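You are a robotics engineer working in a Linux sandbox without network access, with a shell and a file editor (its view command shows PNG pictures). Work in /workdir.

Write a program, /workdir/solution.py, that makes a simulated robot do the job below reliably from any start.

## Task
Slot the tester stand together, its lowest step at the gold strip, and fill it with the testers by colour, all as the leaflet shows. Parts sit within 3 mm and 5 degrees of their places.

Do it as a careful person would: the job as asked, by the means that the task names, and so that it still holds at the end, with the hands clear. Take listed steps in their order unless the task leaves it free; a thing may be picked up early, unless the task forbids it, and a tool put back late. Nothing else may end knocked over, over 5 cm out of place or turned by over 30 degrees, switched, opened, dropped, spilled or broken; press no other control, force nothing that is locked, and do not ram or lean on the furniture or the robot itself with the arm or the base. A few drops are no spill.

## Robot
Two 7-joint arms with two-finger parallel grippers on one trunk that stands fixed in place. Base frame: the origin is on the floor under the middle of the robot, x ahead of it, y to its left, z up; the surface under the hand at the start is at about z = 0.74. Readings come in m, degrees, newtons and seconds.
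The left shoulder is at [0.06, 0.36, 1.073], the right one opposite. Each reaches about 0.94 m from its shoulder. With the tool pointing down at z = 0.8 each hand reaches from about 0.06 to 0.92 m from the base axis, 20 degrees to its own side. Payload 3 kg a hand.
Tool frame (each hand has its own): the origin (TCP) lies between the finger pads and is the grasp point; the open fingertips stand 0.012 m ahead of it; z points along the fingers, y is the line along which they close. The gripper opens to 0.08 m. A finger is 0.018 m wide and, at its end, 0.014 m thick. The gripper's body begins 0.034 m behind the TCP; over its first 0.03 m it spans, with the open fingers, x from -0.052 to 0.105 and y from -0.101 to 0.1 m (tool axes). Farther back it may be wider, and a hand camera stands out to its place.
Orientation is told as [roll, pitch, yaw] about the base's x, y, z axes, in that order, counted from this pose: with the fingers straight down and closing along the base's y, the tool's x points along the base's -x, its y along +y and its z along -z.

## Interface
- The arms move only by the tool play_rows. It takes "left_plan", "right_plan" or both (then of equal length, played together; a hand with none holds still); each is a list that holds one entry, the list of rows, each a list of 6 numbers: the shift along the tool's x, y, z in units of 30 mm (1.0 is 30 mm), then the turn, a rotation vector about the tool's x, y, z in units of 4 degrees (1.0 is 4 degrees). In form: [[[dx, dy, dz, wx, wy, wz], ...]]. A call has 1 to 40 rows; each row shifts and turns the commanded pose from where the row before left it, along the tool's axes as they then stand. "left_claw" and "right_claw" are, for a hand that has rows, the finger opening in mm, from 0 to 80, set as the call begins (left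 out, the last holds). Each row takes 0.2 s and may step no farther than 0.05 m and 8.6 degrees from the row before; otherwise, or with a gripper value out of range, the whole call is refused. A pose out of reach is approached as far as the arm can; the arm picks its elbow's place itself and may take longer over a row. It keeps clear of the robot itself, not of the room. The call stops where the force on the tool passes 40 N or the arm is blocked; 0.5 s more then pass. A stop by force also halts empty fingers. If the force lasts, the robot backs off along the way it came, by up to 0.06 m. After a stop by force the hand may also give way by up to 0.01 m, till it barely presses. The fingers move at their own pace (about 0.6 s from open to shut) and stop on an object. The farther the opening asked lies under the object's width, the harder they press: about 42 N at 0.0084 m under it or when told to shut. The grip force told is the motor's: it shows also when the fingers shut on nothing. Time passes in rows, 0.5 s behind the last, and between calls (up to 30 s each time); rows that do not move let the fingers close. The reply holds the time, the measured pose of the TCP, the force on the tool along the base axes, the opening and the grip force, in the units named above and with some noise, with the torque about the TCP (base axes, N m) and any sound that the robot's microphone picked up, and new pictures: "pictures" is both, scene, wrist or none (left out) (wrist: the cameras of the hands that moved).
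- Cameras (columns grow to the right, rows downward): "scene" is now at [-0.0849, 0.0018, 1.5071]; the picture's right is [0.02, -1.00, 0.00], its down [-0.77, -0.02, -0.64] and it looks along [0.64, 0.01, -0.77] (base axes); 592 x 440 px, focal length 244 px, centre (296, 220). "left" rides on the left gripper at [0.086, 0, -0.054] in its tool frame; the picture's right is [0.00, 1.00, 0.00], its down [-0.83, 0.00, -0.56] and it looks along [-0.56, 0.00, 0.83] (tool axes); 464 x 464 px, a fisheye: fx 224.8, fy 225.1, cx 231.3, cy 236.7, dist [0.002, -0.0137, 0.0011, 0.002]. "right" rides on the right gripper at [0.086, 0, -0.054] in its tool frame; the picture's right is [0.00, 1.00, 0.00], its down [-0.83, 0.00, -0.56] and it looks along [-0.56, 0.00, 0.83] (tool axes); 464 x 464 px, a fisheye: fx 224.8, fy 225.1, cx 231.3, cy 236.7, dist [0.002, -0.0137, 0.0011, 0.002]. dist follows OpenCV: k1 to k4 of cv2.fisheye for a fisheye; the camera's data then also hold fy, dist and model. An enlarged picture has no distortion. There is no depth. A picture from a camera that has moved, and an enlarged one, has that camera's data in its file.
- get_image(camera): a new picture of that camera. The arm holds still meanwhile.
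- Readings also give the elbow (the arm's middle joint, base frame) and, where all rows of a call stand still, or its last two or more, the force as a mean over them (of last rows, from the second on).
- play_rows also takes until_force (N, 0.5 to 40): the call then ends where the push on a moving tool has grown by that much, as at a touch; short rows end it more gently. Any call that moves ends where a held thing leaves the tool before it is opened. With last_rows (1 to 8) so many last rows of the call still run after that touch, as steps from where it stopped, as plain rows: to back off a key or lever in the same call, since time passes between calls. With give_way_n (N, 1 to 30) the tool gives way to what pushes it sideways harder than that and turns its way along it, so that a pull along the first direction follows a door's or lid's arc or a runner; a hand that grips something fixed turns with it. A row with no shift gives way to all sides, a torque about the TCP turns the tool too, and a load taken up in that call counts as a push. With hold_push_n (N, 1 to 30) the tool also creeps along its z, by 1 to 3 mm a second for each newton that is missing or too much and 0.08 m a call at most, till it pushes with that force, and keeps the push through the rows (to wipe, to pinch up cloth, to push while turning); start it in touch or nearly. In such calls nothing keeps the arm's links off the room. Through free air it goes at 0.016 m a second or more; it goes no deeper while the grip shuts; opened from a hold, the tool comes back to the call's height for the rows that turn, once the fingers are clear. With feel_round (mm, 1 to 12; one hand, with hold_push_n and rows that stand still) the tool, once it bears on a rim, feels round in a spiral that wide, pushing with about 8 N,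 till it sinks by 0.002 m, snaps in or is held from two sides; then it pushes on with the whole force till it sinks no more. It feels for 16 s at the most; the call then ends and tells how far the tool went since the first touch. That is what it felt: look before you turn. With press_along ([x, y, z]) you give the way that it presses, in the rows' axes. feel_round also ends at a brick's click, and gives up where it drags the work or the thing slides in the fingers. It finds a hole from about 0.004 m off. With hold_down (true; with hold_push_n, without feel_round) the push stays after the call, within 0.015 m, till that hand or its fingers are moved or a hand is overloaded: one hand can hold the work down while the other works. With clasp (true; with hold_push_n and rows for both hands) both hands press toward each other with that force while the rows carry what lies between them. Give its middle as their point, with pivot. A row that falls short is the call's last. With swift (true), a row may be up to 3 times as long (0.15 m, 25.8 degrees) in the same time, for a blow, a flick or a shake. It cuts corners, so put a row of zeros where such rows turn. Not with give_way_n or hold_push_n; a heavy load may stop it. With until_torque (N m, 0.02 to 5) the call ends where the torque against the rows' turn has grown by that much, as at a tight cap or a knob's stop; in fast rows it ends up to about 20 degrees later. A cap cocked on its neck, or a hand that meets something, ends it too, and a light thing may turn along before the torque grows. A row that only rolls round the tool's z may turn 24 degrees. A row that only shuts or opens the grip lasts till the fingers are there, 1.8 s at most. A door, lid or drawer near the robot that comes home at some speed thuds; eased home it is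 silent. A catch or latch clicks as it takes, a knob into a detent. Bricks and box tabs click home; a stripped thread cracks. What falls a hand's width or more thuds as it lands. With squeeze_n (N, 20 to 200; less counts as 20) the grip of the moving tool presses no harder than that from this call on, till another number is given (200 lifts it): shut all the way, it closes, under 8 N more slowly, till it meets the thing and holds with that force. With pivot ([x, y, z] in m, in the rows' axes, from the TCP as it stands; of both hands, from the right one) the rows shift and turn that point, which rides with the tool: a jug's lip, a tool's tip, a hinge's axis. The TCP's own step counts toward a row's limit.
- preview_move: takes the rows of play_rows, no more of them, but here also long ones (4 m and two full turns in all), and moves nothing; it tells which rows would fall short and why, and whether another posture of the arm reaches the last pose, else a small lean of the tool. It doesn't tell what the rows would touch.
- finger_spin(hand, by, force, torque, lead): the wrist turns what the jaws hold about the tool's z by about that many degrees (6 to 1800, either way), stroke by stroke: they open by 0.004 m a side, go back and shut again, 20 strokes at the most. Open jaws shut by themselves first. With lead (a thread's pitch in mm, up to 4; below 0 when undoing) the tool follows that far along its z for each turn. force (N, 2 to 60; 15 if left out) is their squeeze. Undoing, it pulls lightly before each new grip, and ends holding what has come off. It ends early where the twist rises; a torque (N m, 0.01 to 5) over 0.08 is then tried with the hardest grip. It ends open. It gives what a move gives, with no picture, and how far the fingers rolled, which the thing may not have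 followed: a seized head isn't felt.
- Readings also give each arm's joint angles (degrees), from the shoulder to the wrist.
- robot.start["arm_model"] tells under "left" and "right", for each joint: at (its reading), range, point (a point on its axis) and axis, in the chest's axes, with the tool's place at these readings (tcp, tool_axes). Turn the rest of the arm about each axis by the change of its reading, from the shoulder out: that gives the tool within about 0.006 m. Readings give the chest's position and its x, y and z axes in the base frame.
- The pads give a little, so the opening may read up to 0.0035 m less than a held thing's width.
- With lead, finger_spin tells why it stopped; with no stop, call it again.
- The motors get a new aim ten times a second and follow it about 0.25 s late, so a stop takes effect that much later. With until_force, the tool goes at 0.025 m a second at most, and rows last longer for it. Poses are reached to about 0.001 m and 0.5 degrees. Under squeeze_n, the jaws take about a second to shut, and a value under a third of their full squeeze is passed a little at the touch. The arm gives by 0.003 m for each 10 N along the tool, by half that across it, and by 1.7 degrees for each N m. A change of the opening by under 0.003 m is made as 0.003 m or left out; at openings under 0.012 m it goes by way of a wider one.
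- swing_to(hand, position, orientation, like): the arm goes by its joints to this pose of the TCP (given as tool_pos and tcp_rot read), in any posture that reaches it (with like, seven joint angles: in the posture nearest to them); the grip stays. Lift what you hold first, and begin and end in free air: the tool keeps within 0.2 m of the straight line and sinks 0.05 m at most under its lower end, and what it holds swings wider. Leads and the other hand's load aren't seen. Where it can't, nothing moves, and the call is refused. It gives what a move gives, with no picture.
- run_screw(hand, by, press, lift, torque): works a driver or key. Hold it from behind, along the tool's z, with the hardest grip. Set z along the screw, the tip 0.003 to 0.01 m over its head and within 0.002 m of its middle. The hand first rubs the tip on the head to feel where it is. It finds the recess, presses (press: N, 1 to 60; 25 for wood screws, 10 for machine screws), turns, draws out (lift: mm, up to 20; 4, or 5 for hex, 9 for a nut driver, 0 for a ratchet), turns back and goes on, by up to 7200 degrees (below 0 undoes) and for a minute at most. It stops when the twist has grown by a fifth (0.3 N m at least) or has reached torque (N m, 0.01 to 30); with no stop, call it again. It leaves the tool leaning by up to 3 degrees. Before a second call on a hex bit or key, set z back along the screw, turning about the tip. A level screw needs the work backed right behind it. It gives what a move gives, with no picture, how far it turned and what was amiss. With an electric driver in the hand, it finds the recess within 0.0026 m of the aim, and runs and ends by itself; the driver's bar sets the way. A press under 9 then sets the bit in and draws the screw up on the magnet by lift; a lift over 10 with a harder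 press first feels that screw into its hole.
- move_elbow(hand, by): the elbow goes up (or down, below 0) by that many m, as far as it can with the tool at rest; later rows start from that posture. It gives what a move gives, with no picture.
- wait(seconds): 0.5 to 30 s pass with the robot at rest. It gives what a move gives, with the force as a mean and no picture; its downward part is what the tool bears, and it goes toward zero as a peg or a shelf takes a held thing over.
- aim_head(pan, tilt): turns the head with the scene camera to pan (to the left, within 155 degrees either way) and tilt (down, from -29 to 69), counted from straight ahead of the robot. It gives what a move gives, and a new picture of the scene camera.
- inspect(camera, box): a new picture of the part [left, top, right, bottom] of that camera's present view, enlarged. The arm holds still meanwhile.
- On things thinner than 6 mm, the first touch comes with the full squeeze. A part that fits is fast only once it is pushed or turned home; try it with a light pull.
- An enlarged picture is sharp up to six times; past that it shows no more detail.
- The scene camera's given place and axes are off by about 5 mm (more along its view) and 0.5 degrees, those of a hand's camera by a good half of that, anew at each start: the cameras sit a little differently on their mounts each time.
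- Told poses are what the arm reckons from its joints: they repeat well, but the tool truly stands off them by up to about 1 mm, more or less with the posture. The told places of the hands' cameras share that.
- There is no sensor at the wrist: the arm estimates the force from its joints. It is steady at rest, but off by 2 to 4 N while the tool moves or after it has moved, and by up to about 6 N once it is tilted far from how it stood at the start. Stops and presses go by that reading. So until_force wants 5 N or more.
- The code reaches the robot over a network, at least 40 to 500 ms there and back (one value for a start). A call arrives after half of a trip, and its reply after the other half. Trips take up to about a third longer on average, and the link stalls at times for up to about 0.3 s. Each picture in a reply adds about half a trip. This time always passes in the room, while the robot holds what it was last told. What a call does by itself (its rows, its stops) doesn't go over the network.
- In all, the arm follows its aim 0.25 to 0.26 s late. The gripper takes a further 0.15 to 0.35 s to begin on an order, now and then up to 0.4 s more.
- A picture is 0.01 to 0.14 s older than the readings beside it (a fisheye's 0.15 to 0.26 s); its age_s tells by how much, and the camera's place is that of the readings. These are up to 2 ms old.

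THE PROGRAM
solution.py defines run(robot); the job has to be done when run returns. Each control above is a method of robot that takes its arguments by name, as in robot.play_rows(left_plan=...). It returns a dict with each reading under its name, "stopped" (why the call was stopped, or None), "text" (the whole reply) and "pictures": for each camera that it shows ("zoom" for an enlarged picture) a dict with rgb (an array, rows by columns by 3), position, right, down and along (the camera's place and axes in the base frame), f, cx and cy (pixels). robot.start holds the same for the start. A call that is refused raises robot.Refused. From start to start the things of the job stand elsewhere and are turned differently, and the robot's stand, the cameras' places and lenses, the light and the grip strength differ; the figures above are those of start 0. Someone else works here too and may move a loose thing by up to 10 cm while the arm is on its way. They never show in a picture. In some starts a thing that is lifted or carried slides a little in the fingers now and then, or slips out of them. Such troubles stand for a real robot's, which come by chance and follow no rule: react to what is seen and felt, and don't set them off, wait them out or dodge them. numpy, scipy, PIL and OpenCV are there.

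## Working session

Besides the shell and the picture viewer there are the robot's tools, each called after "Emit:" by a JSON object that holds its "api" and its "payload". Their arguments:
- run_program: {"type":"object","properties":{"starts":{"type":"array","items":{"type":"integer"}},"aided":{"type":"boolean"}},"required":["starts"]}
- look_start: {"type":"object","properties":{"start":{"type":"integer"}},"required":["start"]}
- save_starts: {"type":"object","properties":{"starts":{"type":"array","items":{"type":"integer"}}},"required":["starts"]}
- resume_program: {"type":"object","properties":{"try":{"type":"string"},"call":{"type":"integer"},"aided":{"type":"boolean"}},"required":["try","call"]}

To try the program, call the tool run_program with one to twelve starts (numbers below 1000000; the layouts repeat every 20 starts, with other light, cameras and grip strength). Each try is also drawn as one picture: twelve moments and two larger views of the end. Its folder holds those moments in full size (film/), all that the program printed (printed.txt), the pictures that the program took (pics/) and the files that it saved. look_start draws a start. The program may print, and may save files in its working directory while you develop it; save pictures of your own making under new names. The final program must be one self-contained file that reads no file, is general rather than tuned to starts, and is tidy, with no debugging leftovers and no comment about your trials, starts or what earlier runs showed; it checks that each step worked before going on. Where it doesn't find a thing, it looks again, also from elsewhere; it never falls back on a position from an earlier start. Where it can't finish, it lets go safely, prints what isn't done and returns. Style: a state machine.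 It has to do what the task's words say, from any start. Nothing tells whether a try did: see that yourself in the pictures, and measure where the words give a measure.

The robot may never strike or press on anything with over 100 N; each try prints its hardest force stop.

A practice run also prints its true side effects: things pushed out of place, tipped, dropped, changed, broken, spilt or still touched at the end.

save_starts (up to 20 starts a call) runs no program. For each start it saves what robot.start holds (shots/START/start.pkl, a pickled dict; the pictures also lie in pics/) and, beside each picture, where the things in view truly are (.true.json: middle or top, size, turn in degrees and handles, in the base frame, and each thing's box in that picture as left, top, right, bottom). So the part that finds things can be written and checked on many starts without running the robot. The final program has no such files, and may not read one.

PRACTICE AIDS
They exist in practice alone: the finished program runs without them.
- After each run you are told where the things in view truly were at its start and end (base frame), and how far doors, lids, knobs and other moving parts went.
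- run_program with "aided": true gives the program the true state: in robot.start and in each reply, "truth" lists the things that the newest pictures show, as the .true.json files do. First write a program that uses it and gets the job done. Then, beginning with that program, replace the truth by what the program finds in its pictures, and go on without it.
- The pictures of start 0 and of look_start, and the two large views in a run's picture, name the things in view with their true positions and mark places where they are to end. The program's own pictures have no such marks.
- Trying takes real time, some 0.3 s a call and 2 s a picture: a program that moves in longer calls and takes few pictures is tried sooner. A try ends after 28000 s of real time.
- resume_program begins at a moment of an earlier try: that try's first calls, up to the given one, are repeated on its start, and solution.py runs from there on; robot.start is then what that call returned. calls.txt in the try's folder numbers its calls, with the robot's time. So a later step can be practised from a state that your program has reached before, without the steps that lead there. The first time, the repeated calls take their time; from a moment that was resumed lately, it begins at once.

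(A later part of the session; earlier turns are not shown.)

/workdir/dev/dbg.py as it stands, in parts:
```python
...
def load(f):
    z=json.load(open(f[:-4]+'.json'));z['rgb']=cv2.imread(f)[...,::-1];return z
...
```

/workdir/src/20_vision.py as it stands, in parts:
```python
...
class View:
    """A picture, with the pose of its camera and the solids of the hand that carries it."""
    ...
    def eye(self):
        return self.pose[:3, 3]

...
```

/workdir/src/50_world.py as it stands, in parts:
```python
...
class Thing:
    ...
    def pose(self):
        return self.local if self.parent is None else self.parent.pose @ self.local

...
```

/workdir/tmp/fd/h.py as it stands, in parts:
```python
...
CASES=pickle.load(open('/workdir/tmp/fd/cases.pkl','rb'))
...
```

View /workdir/tmp/fd/m.jpg

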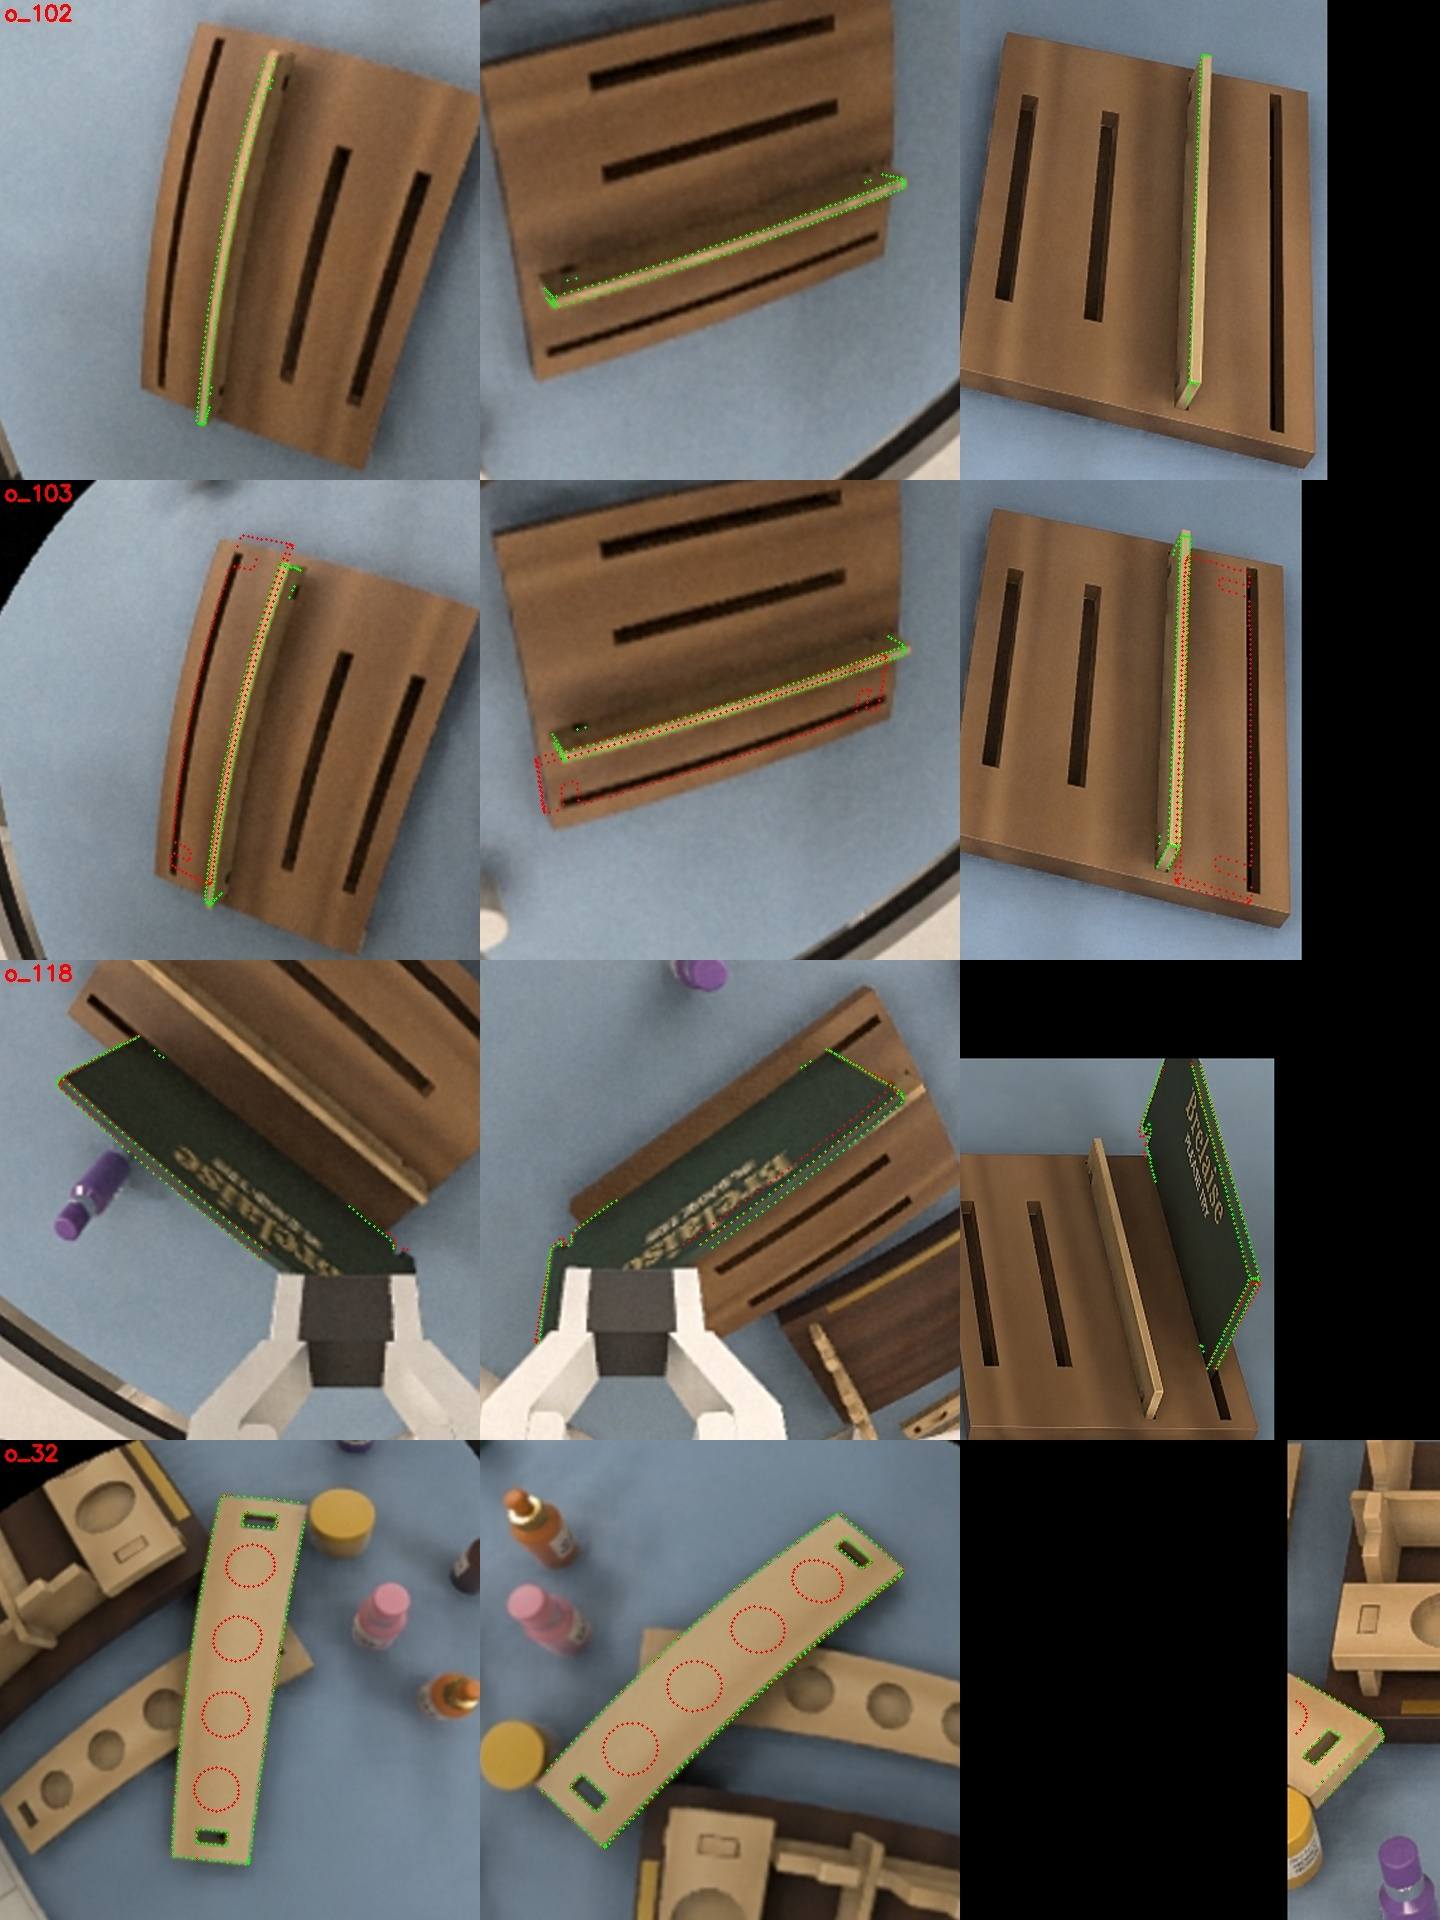

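```bash
cd /workdir && python3 - <<'E'
exec(open('/workdir/tmp/fd/h.py').read())
for i in (102,103,118,32,134,135,106,59,132,133):
    c=CASES[i]; vs=[View(load(f)) for f,_,_ in c['views']]
    print(i,c['name'],None if c['old'] is None else c['old'][:3],*[(v.eye.round(),v.pose[:3,2].round(2)) for v in vs])
E
```

```text
102 cross brace None (array([ 392., -219., 1074.]), array([ 0.4,  0. , -0.9])) (array([ 345., -121., 1074.]), array([-0.2, -0.3, -0.9]))
103 cross brace [ 448.6 -418.5  765.6] (array([ 408., -214., 1074.]), array([ 0.4,  0. , -0.9])) (array([ 363., -135., 1074.]), array([-0.2, -0.3, -0.9]))
118 header sign [ 677.  -342.4  749.7] (array([ 599., -194., 1074.]), array([ 0.3, -0.3, -0.9])) (array([ 601., -491., 1074.]), array([ 0.3,  0.3, -0.9]))
32 middle shelf [536.1 265.3 756.7] (array([ 512.,  330., 1074.]), array([ 0.2,  0.4, -0.9])) (array([ 531.,  205., 1073.]), array([ 0. , -0.4, -0.9]))
134 cross brace None (array([ 598.,  -77., 1074.]), array([ 0.4,  0.2, -0.9])) (array([ 558., -100., 1074.]), array([-0.1, -0.4, -0.9]))
135 top shelf None (array([ 668.,   32., 1074.]), array([ 0.3,  0.2, -0.9])) (array([ 626.,  -27., 1074.]), array([-0.1, -0.4, -0.9]))
106 right cheek None (array([ 619.,  -50., 1074.]), array([ 0.3, -0.2, -0.9])) (array([ 640., -345., 1074.]), array([ 0.2,  0.4, -0.9]))
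59 left cheek None (array([ 589., -120., 1074.]), array([ 0.3, -0.3, -0.9])) (array([ 602., -417., 1073.]), array([ 0.2,  0.3, -0.9]))
132 cross brace [ 781.7 -261.6  753.8] (array([ 706., -134., 1074.]), array([ 0.3, -0.3, -0.9])) (array([ 734., -416., 1074.]), array([ 0.2,  0.3, -0.9]))
133 pot shelf [513.7 117.4 740.3] (array([ 575.,  208., 1074.]), array([ 0.3,  0.3, -0.9])) (array([ 610.,   77., 1073.]), array([-0. , -0.4, -0.9]))
```

```bash
cd /workdir; wc -l src/*.py; ls dev tmp | head -100
```

```text
   113 src/00_head.py
   237 src/10_shapes.py
   258 src/20_vision.py
   214 src/25_finding.py
    93 src/30_kinematics.py
   135 src/40_arms.py
   394 src/50_world.py
   285 src/60_planning.py
   480 src/70_job.py
  2209 total
dev:
build.sh
dbg.py
drop.py
drop2.py
drop3.py
exp1.py
exp2.py
exp3.py
exp_tab.py
flat.py
hook15.py
knock.py
lg.sh
lib0.py
log.py
mont.py
near.sh
ortho.py
parts_only.py
resume.sh
shelves_only.py
stand.py
stop1.py
sum.sh
topple.py
truth.py

tmp:
a.png
a1.py
a2.py
a3.py
a4.py
a5.py
b.png
bench.py
bench0.pkl
bench1.pkl
bench_lib.py
bench_show.py
cal.py
cal2.py
cal3.py
collect.py
colstat.pkl
colstat.py
colstat2.py
crop.py
d1.txt
d2.txt
dbg_old.py
drop_off.py
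drops.py
dry.py
dry_a.txt
dry_a0.txt
dry_a1.txt
dry_b.txt
dry_b0.txt
dry_b1.txt
dry_old.py
e.py
e1.py
e2.py
e3.py
e4.py
e5.py
e6.py
ed.py
err.py
f2_a.txt
f2_b.txt
f3a.txt
f3b.txt
f3c.txt
f3d.py
f3d.txt
f3e.py
f3f.py
f3g.py
fd
find.py
fuzz.py
fuzz2.py
fuzz3.py
fz_a.txt
fz_b.txt
gripstat.py
hold.py
hold2.py
lay.py
lay2.py
leaf.py
m.jpg
m.png
m.py
m0.png
m1.png
m2.py
```

```bash
cd /workdir; cat src/00_head.py src/25_finding.py
```

```text
"""Slot the tester stand together and fill it with the testers, as its leaflet shows.

The job runs as a state machine (class Job). Things are found by their colours and then measured by
fitting their edges in the pictures; each one is measured again in the fingers and in its seat.
Lengths are in millimetres and angles in degrees; a pose is a 4 x 4 matrix in the base frame.
"""
from dataclasses import dataclass
from functools import cache, cached_property
from itertools import product

import cv2
import numpy as np
from scipy.ndimage import gaussian_filter, map_coordinates
from scipy.optimize import least_squares
from scipy.spatial import cKDTree
from scipy.spatial.transform import Rotation

TABLE_Z = 740.0


# ---------------------------------------------------------------------------------------------------
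# Poses
# ---------------------------------------------------------------------------------------------------

def frame(position=(0, 0, 0), axes=None):
    pose = np.eye(4)
    pose[:3, 3] = position
    if axes is not None:
        pose[:3, :3] = axes
    return pose


def shift(x=0.0, y=0.0, z=0.0):
    return frame((x, y, z))


def turn(x=0.0, y=0.0, z=0.0):
    """A turn by a rotation vector."""
    return frame(axes=Rotation.from_rotvec([x, y, z], degrees=True).as_matrix())


def nudge(change):
    """The pose for six numbers: a shift and a rotation vector."""
    return shift(*change[:3]) @ turn(*change[3:6])


def nudges(changes):
    """The poses for many rows of six numbers."""
    poses = np.tile(np.eye(4), (len(changes), 1, 1))
    poses[:, :3, 3], poses[:, :3, :3] = changes[:, :3], Rotation.from_rotvec(changes[:, 3:], degrees=True).as_matrix()
    return poses


def change_of(pose):
    """The six numbers of a pose; the reverse of nudge."""
    return np.r_[pose[:3, 3], Rotation.from_matrix(pose[:3, :3]).as_rotvec(degrees=True)]


def inverse(pose):
    return np.linalg.inv(pose)


def apply(pose, points):
    return np.asarray(points, float) @ pose[:3, :3].T + pose[:3, 3]


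def spread(points, poses):
    """The points at each of many poses."""
    return points @ poses[:, :3, :3].transpose(0, 2, 1) + poses[:, None, :3, 3]


def yaw_of(pose):
    """How far a pose is turned about the vertical, judged by its y axis."""
    return np.degrees(np.arctan2(-pose[0, 1], pose[1, 1]))


def tilt_of(pose):
    return np.degrees(np.arccos(np.clip(pose[2, 2], -1, 1)))


def raised(pose, height):
    return shift(z=height) @ pose


def distance(a, b):
    return float(np.linalg.norm(a[:3, 3] - b[:3, 3]))


def angle_between(a, b):
    return float(np.linalg.norm(change_of(inverse(a) @ b)[3:]))


def unit(vectors):
    vectors = np.asarray(vectors, float)
    return vectors / np.maximum(np.linalg.norm(vectors, axis=-1, keepdims=True), 1e-9)


def grid(*axes):
    return np.stack(np.meshgrid(*axes, indexing="ij"), -1).reshape(-1, len(axes))


def slab(x0, x1, y0, y1, z, step=22):
    return grid(*[np.linspace(a, b, int((b - a) / step) + 1) for a, b in ((x0, x1), (y0, y1))], [z])


def circle(radius, count=24, centre=(0, 0)):
    angles = np.arange(count) * 2 * np.pi / count
    return np.c_[np.cos(angles), np.sin(angles)] * radius + centre


def rectangle(x0, x1, y0, y1):
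    return np.array([(x0, y0), (x1, y0), (x1, y1), (x0, y1)], float)


# ---------------------------------------------------------------------------------------------------
# Finding things, by colour first
# ---------------------------------------------------------------------------------------------------

CELL = 4.0


@dataclass
class Looks:
    """How a thing shows on the table: patches of (materials, weight, points) that count for or against it."""
    shape: Shape
    rest: np.ndarray  # the shape's pose over its spot on the table
    yaws: range
    patches: list
    least_quality: float = 0.0  # of the edges' fit

    def __post_init__(self):
        self.patches = [(names.split(), weight, np.array(points, float)) for names, weight, points in self.patches]

    def matches(self, view, area, count):
        """The spots within the area, a convex outline, where the patches suit a picture best."""
        rim = int(max(np.hypot(*points[:, :2].T).max() for _, _, points in self.patches) / CELL) + 2
        xs, ys = (np.arange(low - rim * CELL, high + rim * CELL, CELL) for low, high in zip(area.min(0), area.max(0)))
        rows, columns = len(xs) - 2 * rim, len(ys) - 2 * rim
        scores = np.zeros((len(self.yaws), rows, columns), np.float32)
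        for materials, weight, points in self.patches:
            for z in np.unique(points[:, 2]):
                pixels = view.pixels(grid(xs, ys, [TABLE_Z + z])).reshape(len(xs), len(ys), 2)
                layer = sample(view.share(materials), pixels) * np.float32(weight / len(points))
                for score, yaw in zip(scores, self.yaws):
                    for i, j in (apply(turn(z=yaw), points[points[:, 2] == z])[:, :2] / CELL).round().astype(int) + rim:
                        score += layer[i:i + rows, j:j + columns]
        outline = ((area - area.min(0))[:, ::-1] / CELL).astype(np.int32)
        inside = cv2.fillConvexPoly(np.zeros_like(scores[0]), outline, 1)
        best, best_yaw = scores.max(0) * inside, scores.argmax(0)
        for _ in range(count):
            i, j = np.unravel_index(best.argmax(), best.shape)
            if best[i, j] > 0.2:
                yield shift(xs[i + rim], ys[j + rim], TABLE_Z) @ turn(z=self.yaws[best_yaw[i, j]])
            cv2.circle(best, (int(j), int(i)), int(30 / CELL), -1, -1)

    def score(self, views, spot, blockers):
        """How well the patches suit all the pictures, leaving out what is hidden."""
        total = 0.0
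        for materials, weight, points in self.patches:
            points = apply(spot, points)
            shares = [sample(view.share(materials), view.pixels(points)[None])[0] for view in views]
            shares = np.concatenate([share[view.shows(points, blockers)] for share, view in zip(shares, views)])
            total += weight * shares.sum() / max(len(shares), 0.5 * len(points))
        return total

    def find(self, views, blockers, area):
        """All likely places, the best first, as (merit, pose); none of them overlaps a blocker."""
        count = 10 if isinstance(self.shape, Turned) else 3
        spots, found = [spot for view in views for spot in self.matches(view, area, count)], []
        scored = sorted(((self.score(views, spot, blockers), spot) for spot in spots), key=lambda item: -item[0])
        for score, spot in scored:
            known = any(distance(spot @ self.rest, pose) < 20 for _, pose in found)
            if score > 0.25 and not known and not self.shape.overlaps(spot @ self.rest, blockers):
                prior = (5, 5, 0, 0, 0, 2.5 * (len(self.yaws) > 1))
                fit = fit_pose(self.shape, views, spot @ self.rest, prior, blockers, pivot=inverse(self.rest))
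                if fit.quality > self.least_quality:
                    found.append((score * fit.quality * min(1, 0.4 + fit.shown), fit.pose))
        return sorted(found, key=lambda item: -item[0])


class Clues:
    """The search for a flat part that may lie in any way.

    Each picture marks the cells of a block of space: 1 where it shows the part's materials, -1 where it doesn't, and
    about 0 where the cell is hidden, or a known thing or the room round the table accounts for them.
    """
    STEP = 5.0

    def __init__(self, shape, views, near, tints, blockers, table):
        """Each tint is some of the part's materials, with the solids that may show them too."""
        axes = [np.arange(middle - 270, middle + 270, self.STEP) for middle in near[:2, 3]]
        axes.append(TABLE_Z + np.arange(0, 210, self.STEP))
        self.cells, self.eyes, self.marks = grid(*axes), [view.eye for view in views], []
        for view in views:
            image, over_table = -1, view.covered([table])
            for materials, alike in tints:
                telling = cv2.erode(over_table * (1 - view.covered(alike)), None)
                image += view.share(materials.split()) * (1.1 + 0.9 * telling)
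            rows = [sample(image, view.pixels(row)[None])[0] * view.shows(row, blockers)
                    for row in np.array_split(self.cells, 40)]
            self.marks.append(np.concatenate(rows).reshape([len(axis) for axis in axes]))
        core = np.concatenate([Solid(solid.pose, (solid.half - 4) * (solid.half > 6)).skin(18) for solid in shape.solids])
        self.middle, self.core = shift(*core.mean(0)), core - core.mean(0)
        self.faces = np.ptp(shape.skin, axis=0).min() / np.ptp(shape.skin, axis=0)

    def scores(self, middles, marks):
        """The marks that the part covers with its middle at each pose; a picture counts by how large it shows there."""
        places, total = ((spread(self.core, middles) - self.cells[0]) / self.STEP).T, 0
        for eye, block in zip(self.eyes, marks):
            area = np.abs(unit(eye - middles[:, :3, 3])[:, None] @ middles[:, :3, :3])[:, 0] @ self.faces
            total += (area + 0.2) * map_coordinates(block, places, order=1).mean(0)
        return total / len(marks)

    def score(self, pose):
        return self.scores((pose @ self.middle)[None], self.marks)[0]

    def ranked(self, middles, marks):
        return middles[np.argsort(-self.scores(middles, marks))]

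    def likely_poses(self, count):
        """The best of many random trials, improved step by step, each also turned over; no two are alike."""
        random = np.random.default_rng(0)
        agreed = gaussian_filter(np.maximum(np.mean(self.marks, 0, float), 0) ** 2, 2) + 1e-6
        blurred = [gaussian_filter(block, 1.5) for block in self.marks]
        cells = random.choice(self.cells, 30000, p=agreed.ravel() ** 2 / np.sum(agreed ** 2))
        turns = Rotation.from_quat(random.normal(size=(len(cells), 4)))
        middles = nudges(np.c_[cells - turns.apply(random.choice(self.core, len(cells))), turns.as_rotvec(degrees=True)])
        middles = np.concatenate([self.ranked(middles, marks)[:150] for marks in ([agreed], blurred)])
        for marks, scatters in ((blurred, (15, 10, 7, 5)), (self.marks, (7, 5, 3, 2, 1.5, 1))):
            for scatter in scatters:
                changes = random.normal(size=(24, len(middles), 6)) * scatter * (2, 1, 1, 2, 1, 1)
                changes *= random.random(changes.shape) < 0.4
                trials = np.array([middles] + [middles @ nudges(change) for change in changes])
                middles = trials[np.argmax([self.scores(trial, marks) for trial in trials], 0), range(len(middles))]
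        best = []
        for middle in self.ranked(middles, self.marks):
            points = cKDTree(apply(middle, self.core))
            if len(best) < count and all(points.query(apply(other, self.core))[0].max() > 18 for other in best):
                best.append(middle)
        return [middle @ turn(x=roll) @ inverse(self.middle) for middle in best for roll in (0, 180)]


def border(x, y, z):
    points = slab(-x, x, -y, y, z)
    return points[(np.abs(points[:, :2]) > (x - 1, y - 1)).any(1)]


def rings(radius, heights, count=6):
    return [(*point, z) for z in heights for point in circle(radius, count)]


def shelf_looks(shape):
    rails = np.r_[slab(-120, 120, -22, -22, 12, 16), slab(-120, 120, 22, 22, 12, 16), slab(-100, 100, 0, 0, 12)]
    patches = [("wood yellow", 1, rails), ("wood yellow", -0.7, border(134, 36, 12))]
    return Looks(shape, np.eye(4), range(-90, 90, 4), patches)


def tester_looks(shape, materials):
    if shape is POT:
        inside, around = rings(13, (20, 40)) + rings(5, (40,)), rings(34, (20, 40), 10)
    else:
        inside, around = rings(7, (8, 48)) + rings(2, (76, 83)), rings(27, (8, 48, 83), 8)
    return Looks(shape, np.eye(4), range(1), [(materials, 1.2, inside), (materials, -1, around)], 0.44)


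def lying_looks(shape, materials):
    """A tester on its side, its top toward +x. A label may hide the colour of its lower half."""
    radius, half = shape.radius, shape.height / 2
    if shape is POT:
        top, body = grid([10, 14, 18], [-10, 0, 10], [radius]), grid([-16, -8], [-10, 0, 10], [radius])
    else:
        top, body = grid([31, 35, 39], [-2, 2], [radius]), grid([-39, 3], [-7, 0, 7], [radius])
    around = np.r_[grid([-half, 0, half], [-radius - 14, radius + 14], [radius]),
                   grid([-half - 14, half + 14], [0], [radius])]
    patches = [(materials, 0.6, top), (materials + " white" * (shape is POT), 0.6, body), (materials, -1, around)]
    return Looks(shape, shift(-half, 0, radius) @ turn(y=90), range(0, 360, 8), patches, 0.48)


def loaded_rack():
    shape = Shape().add(RACK, np.eye(4))
    for part, slot in RACK_SLOTS:
        shape.add(part, slot)
    return shape


PLINTH_LOOKS = Looks(PLINTH, shift(z=26), range(-180, 180, 5), [
    ("walnut brown", 0.7, slab(-125, 125, -85, 102, 26, 30)), ("walnut brown", -0.6, border(150, 127, 26)),
    ("yellow wood orange", 0.4, slab(-80, 80, -105, -105, 26))])
RACK_LOOKS = Looks(loaded_rack(), shift(z=20), range(-180, 180, 5), [
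    ("sign black", 0.6, grid(range(-115, 116, 23), [-75], [35, 60, 108])),
    ("rack wood walnut", 0.5, slab(-125, 125, -50, 85, 20, 30)), ("table shade", -0.5, border(127, 87, 20)),
    ("sign black", -0.6, grid([-140, 140], [-75], [35, 60, 108]))])
LEAFLET_LOOKS = Looks(LEAFLET, np.eye(4), range(-30, 31, 5), [
    ("white grey", 0.6, apply(LEAFLET_FACE, np.r_[grid([0], range(-200, 201, 25), [8]),
                                                  grid([0], [-205, 205], [30, 60, 90])])),
    ("white grey", -0.6, slab(-14, -14, -200, 200, 0)), ("table shade", 0.2, grid([-10, 10, 30], [-235, 235], [0])),
    ("table shade", -1, apply(LEAFLET_FACE, grid([0], range(-200, 201, 40), [30, 90]))),
    ("walnut brown wood rack sign", 0.5, apply(LEAFLET_FACE, grid([0], range(-180, -39, 20), [45, 60, 75])))])


def shelf_kind(views, pose):
    """The shelf whose pockets suit the pictures best."""
    def quality(pockets, radius):
        rims = Shape()
        for x in pockets:
            rims.rim(circle(radius, 32, (x, 0)), 12)
        return fit_pose(rims, views, pose, (1, 1, 0, 0, 0, 0), jumps=0).quality

    return POT_SHELF if quality(POT_POCKETS, 21) > quality(BOTTLE_POCKETS, 14.85) else BOTTLE_SHELF


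def table_outline(view):
    """The convex outline of the table's top; seen at two levels, so that its side faces are left out."""
    xs, ys = np.arange(100, 1100, CELL), np.arange(-850, 850, CELL)
    levels = [grid(xs, ys, [z]).reshape(len(xs), len(ys), 3) for z in (TABLE_Z, TABLE_Z - 30)]
    outlines = []
    for points in levels:
        blue = sample(view.share(["table", "shade"]), view.pixels(points)) > 0.6
        wide = cv2.morphologyEx(blue.astype(np.uint8), cv2.MORPH_OPEN, np.ones((9, 9), np.uint8))
        outlines.append(cv2.convexHull(points[wide > 0][:, :2].astype(np.float32)))
    return overlap(*outlines)


def overlap(outline, other):
    """The outline of what two convex outlines have in common."""
    corners = cv2.intersectConvexConvex(np.float32(outline), np.float32(other))[1]
    return np.float32(outline) if corners is None else corners[:, 0]
```

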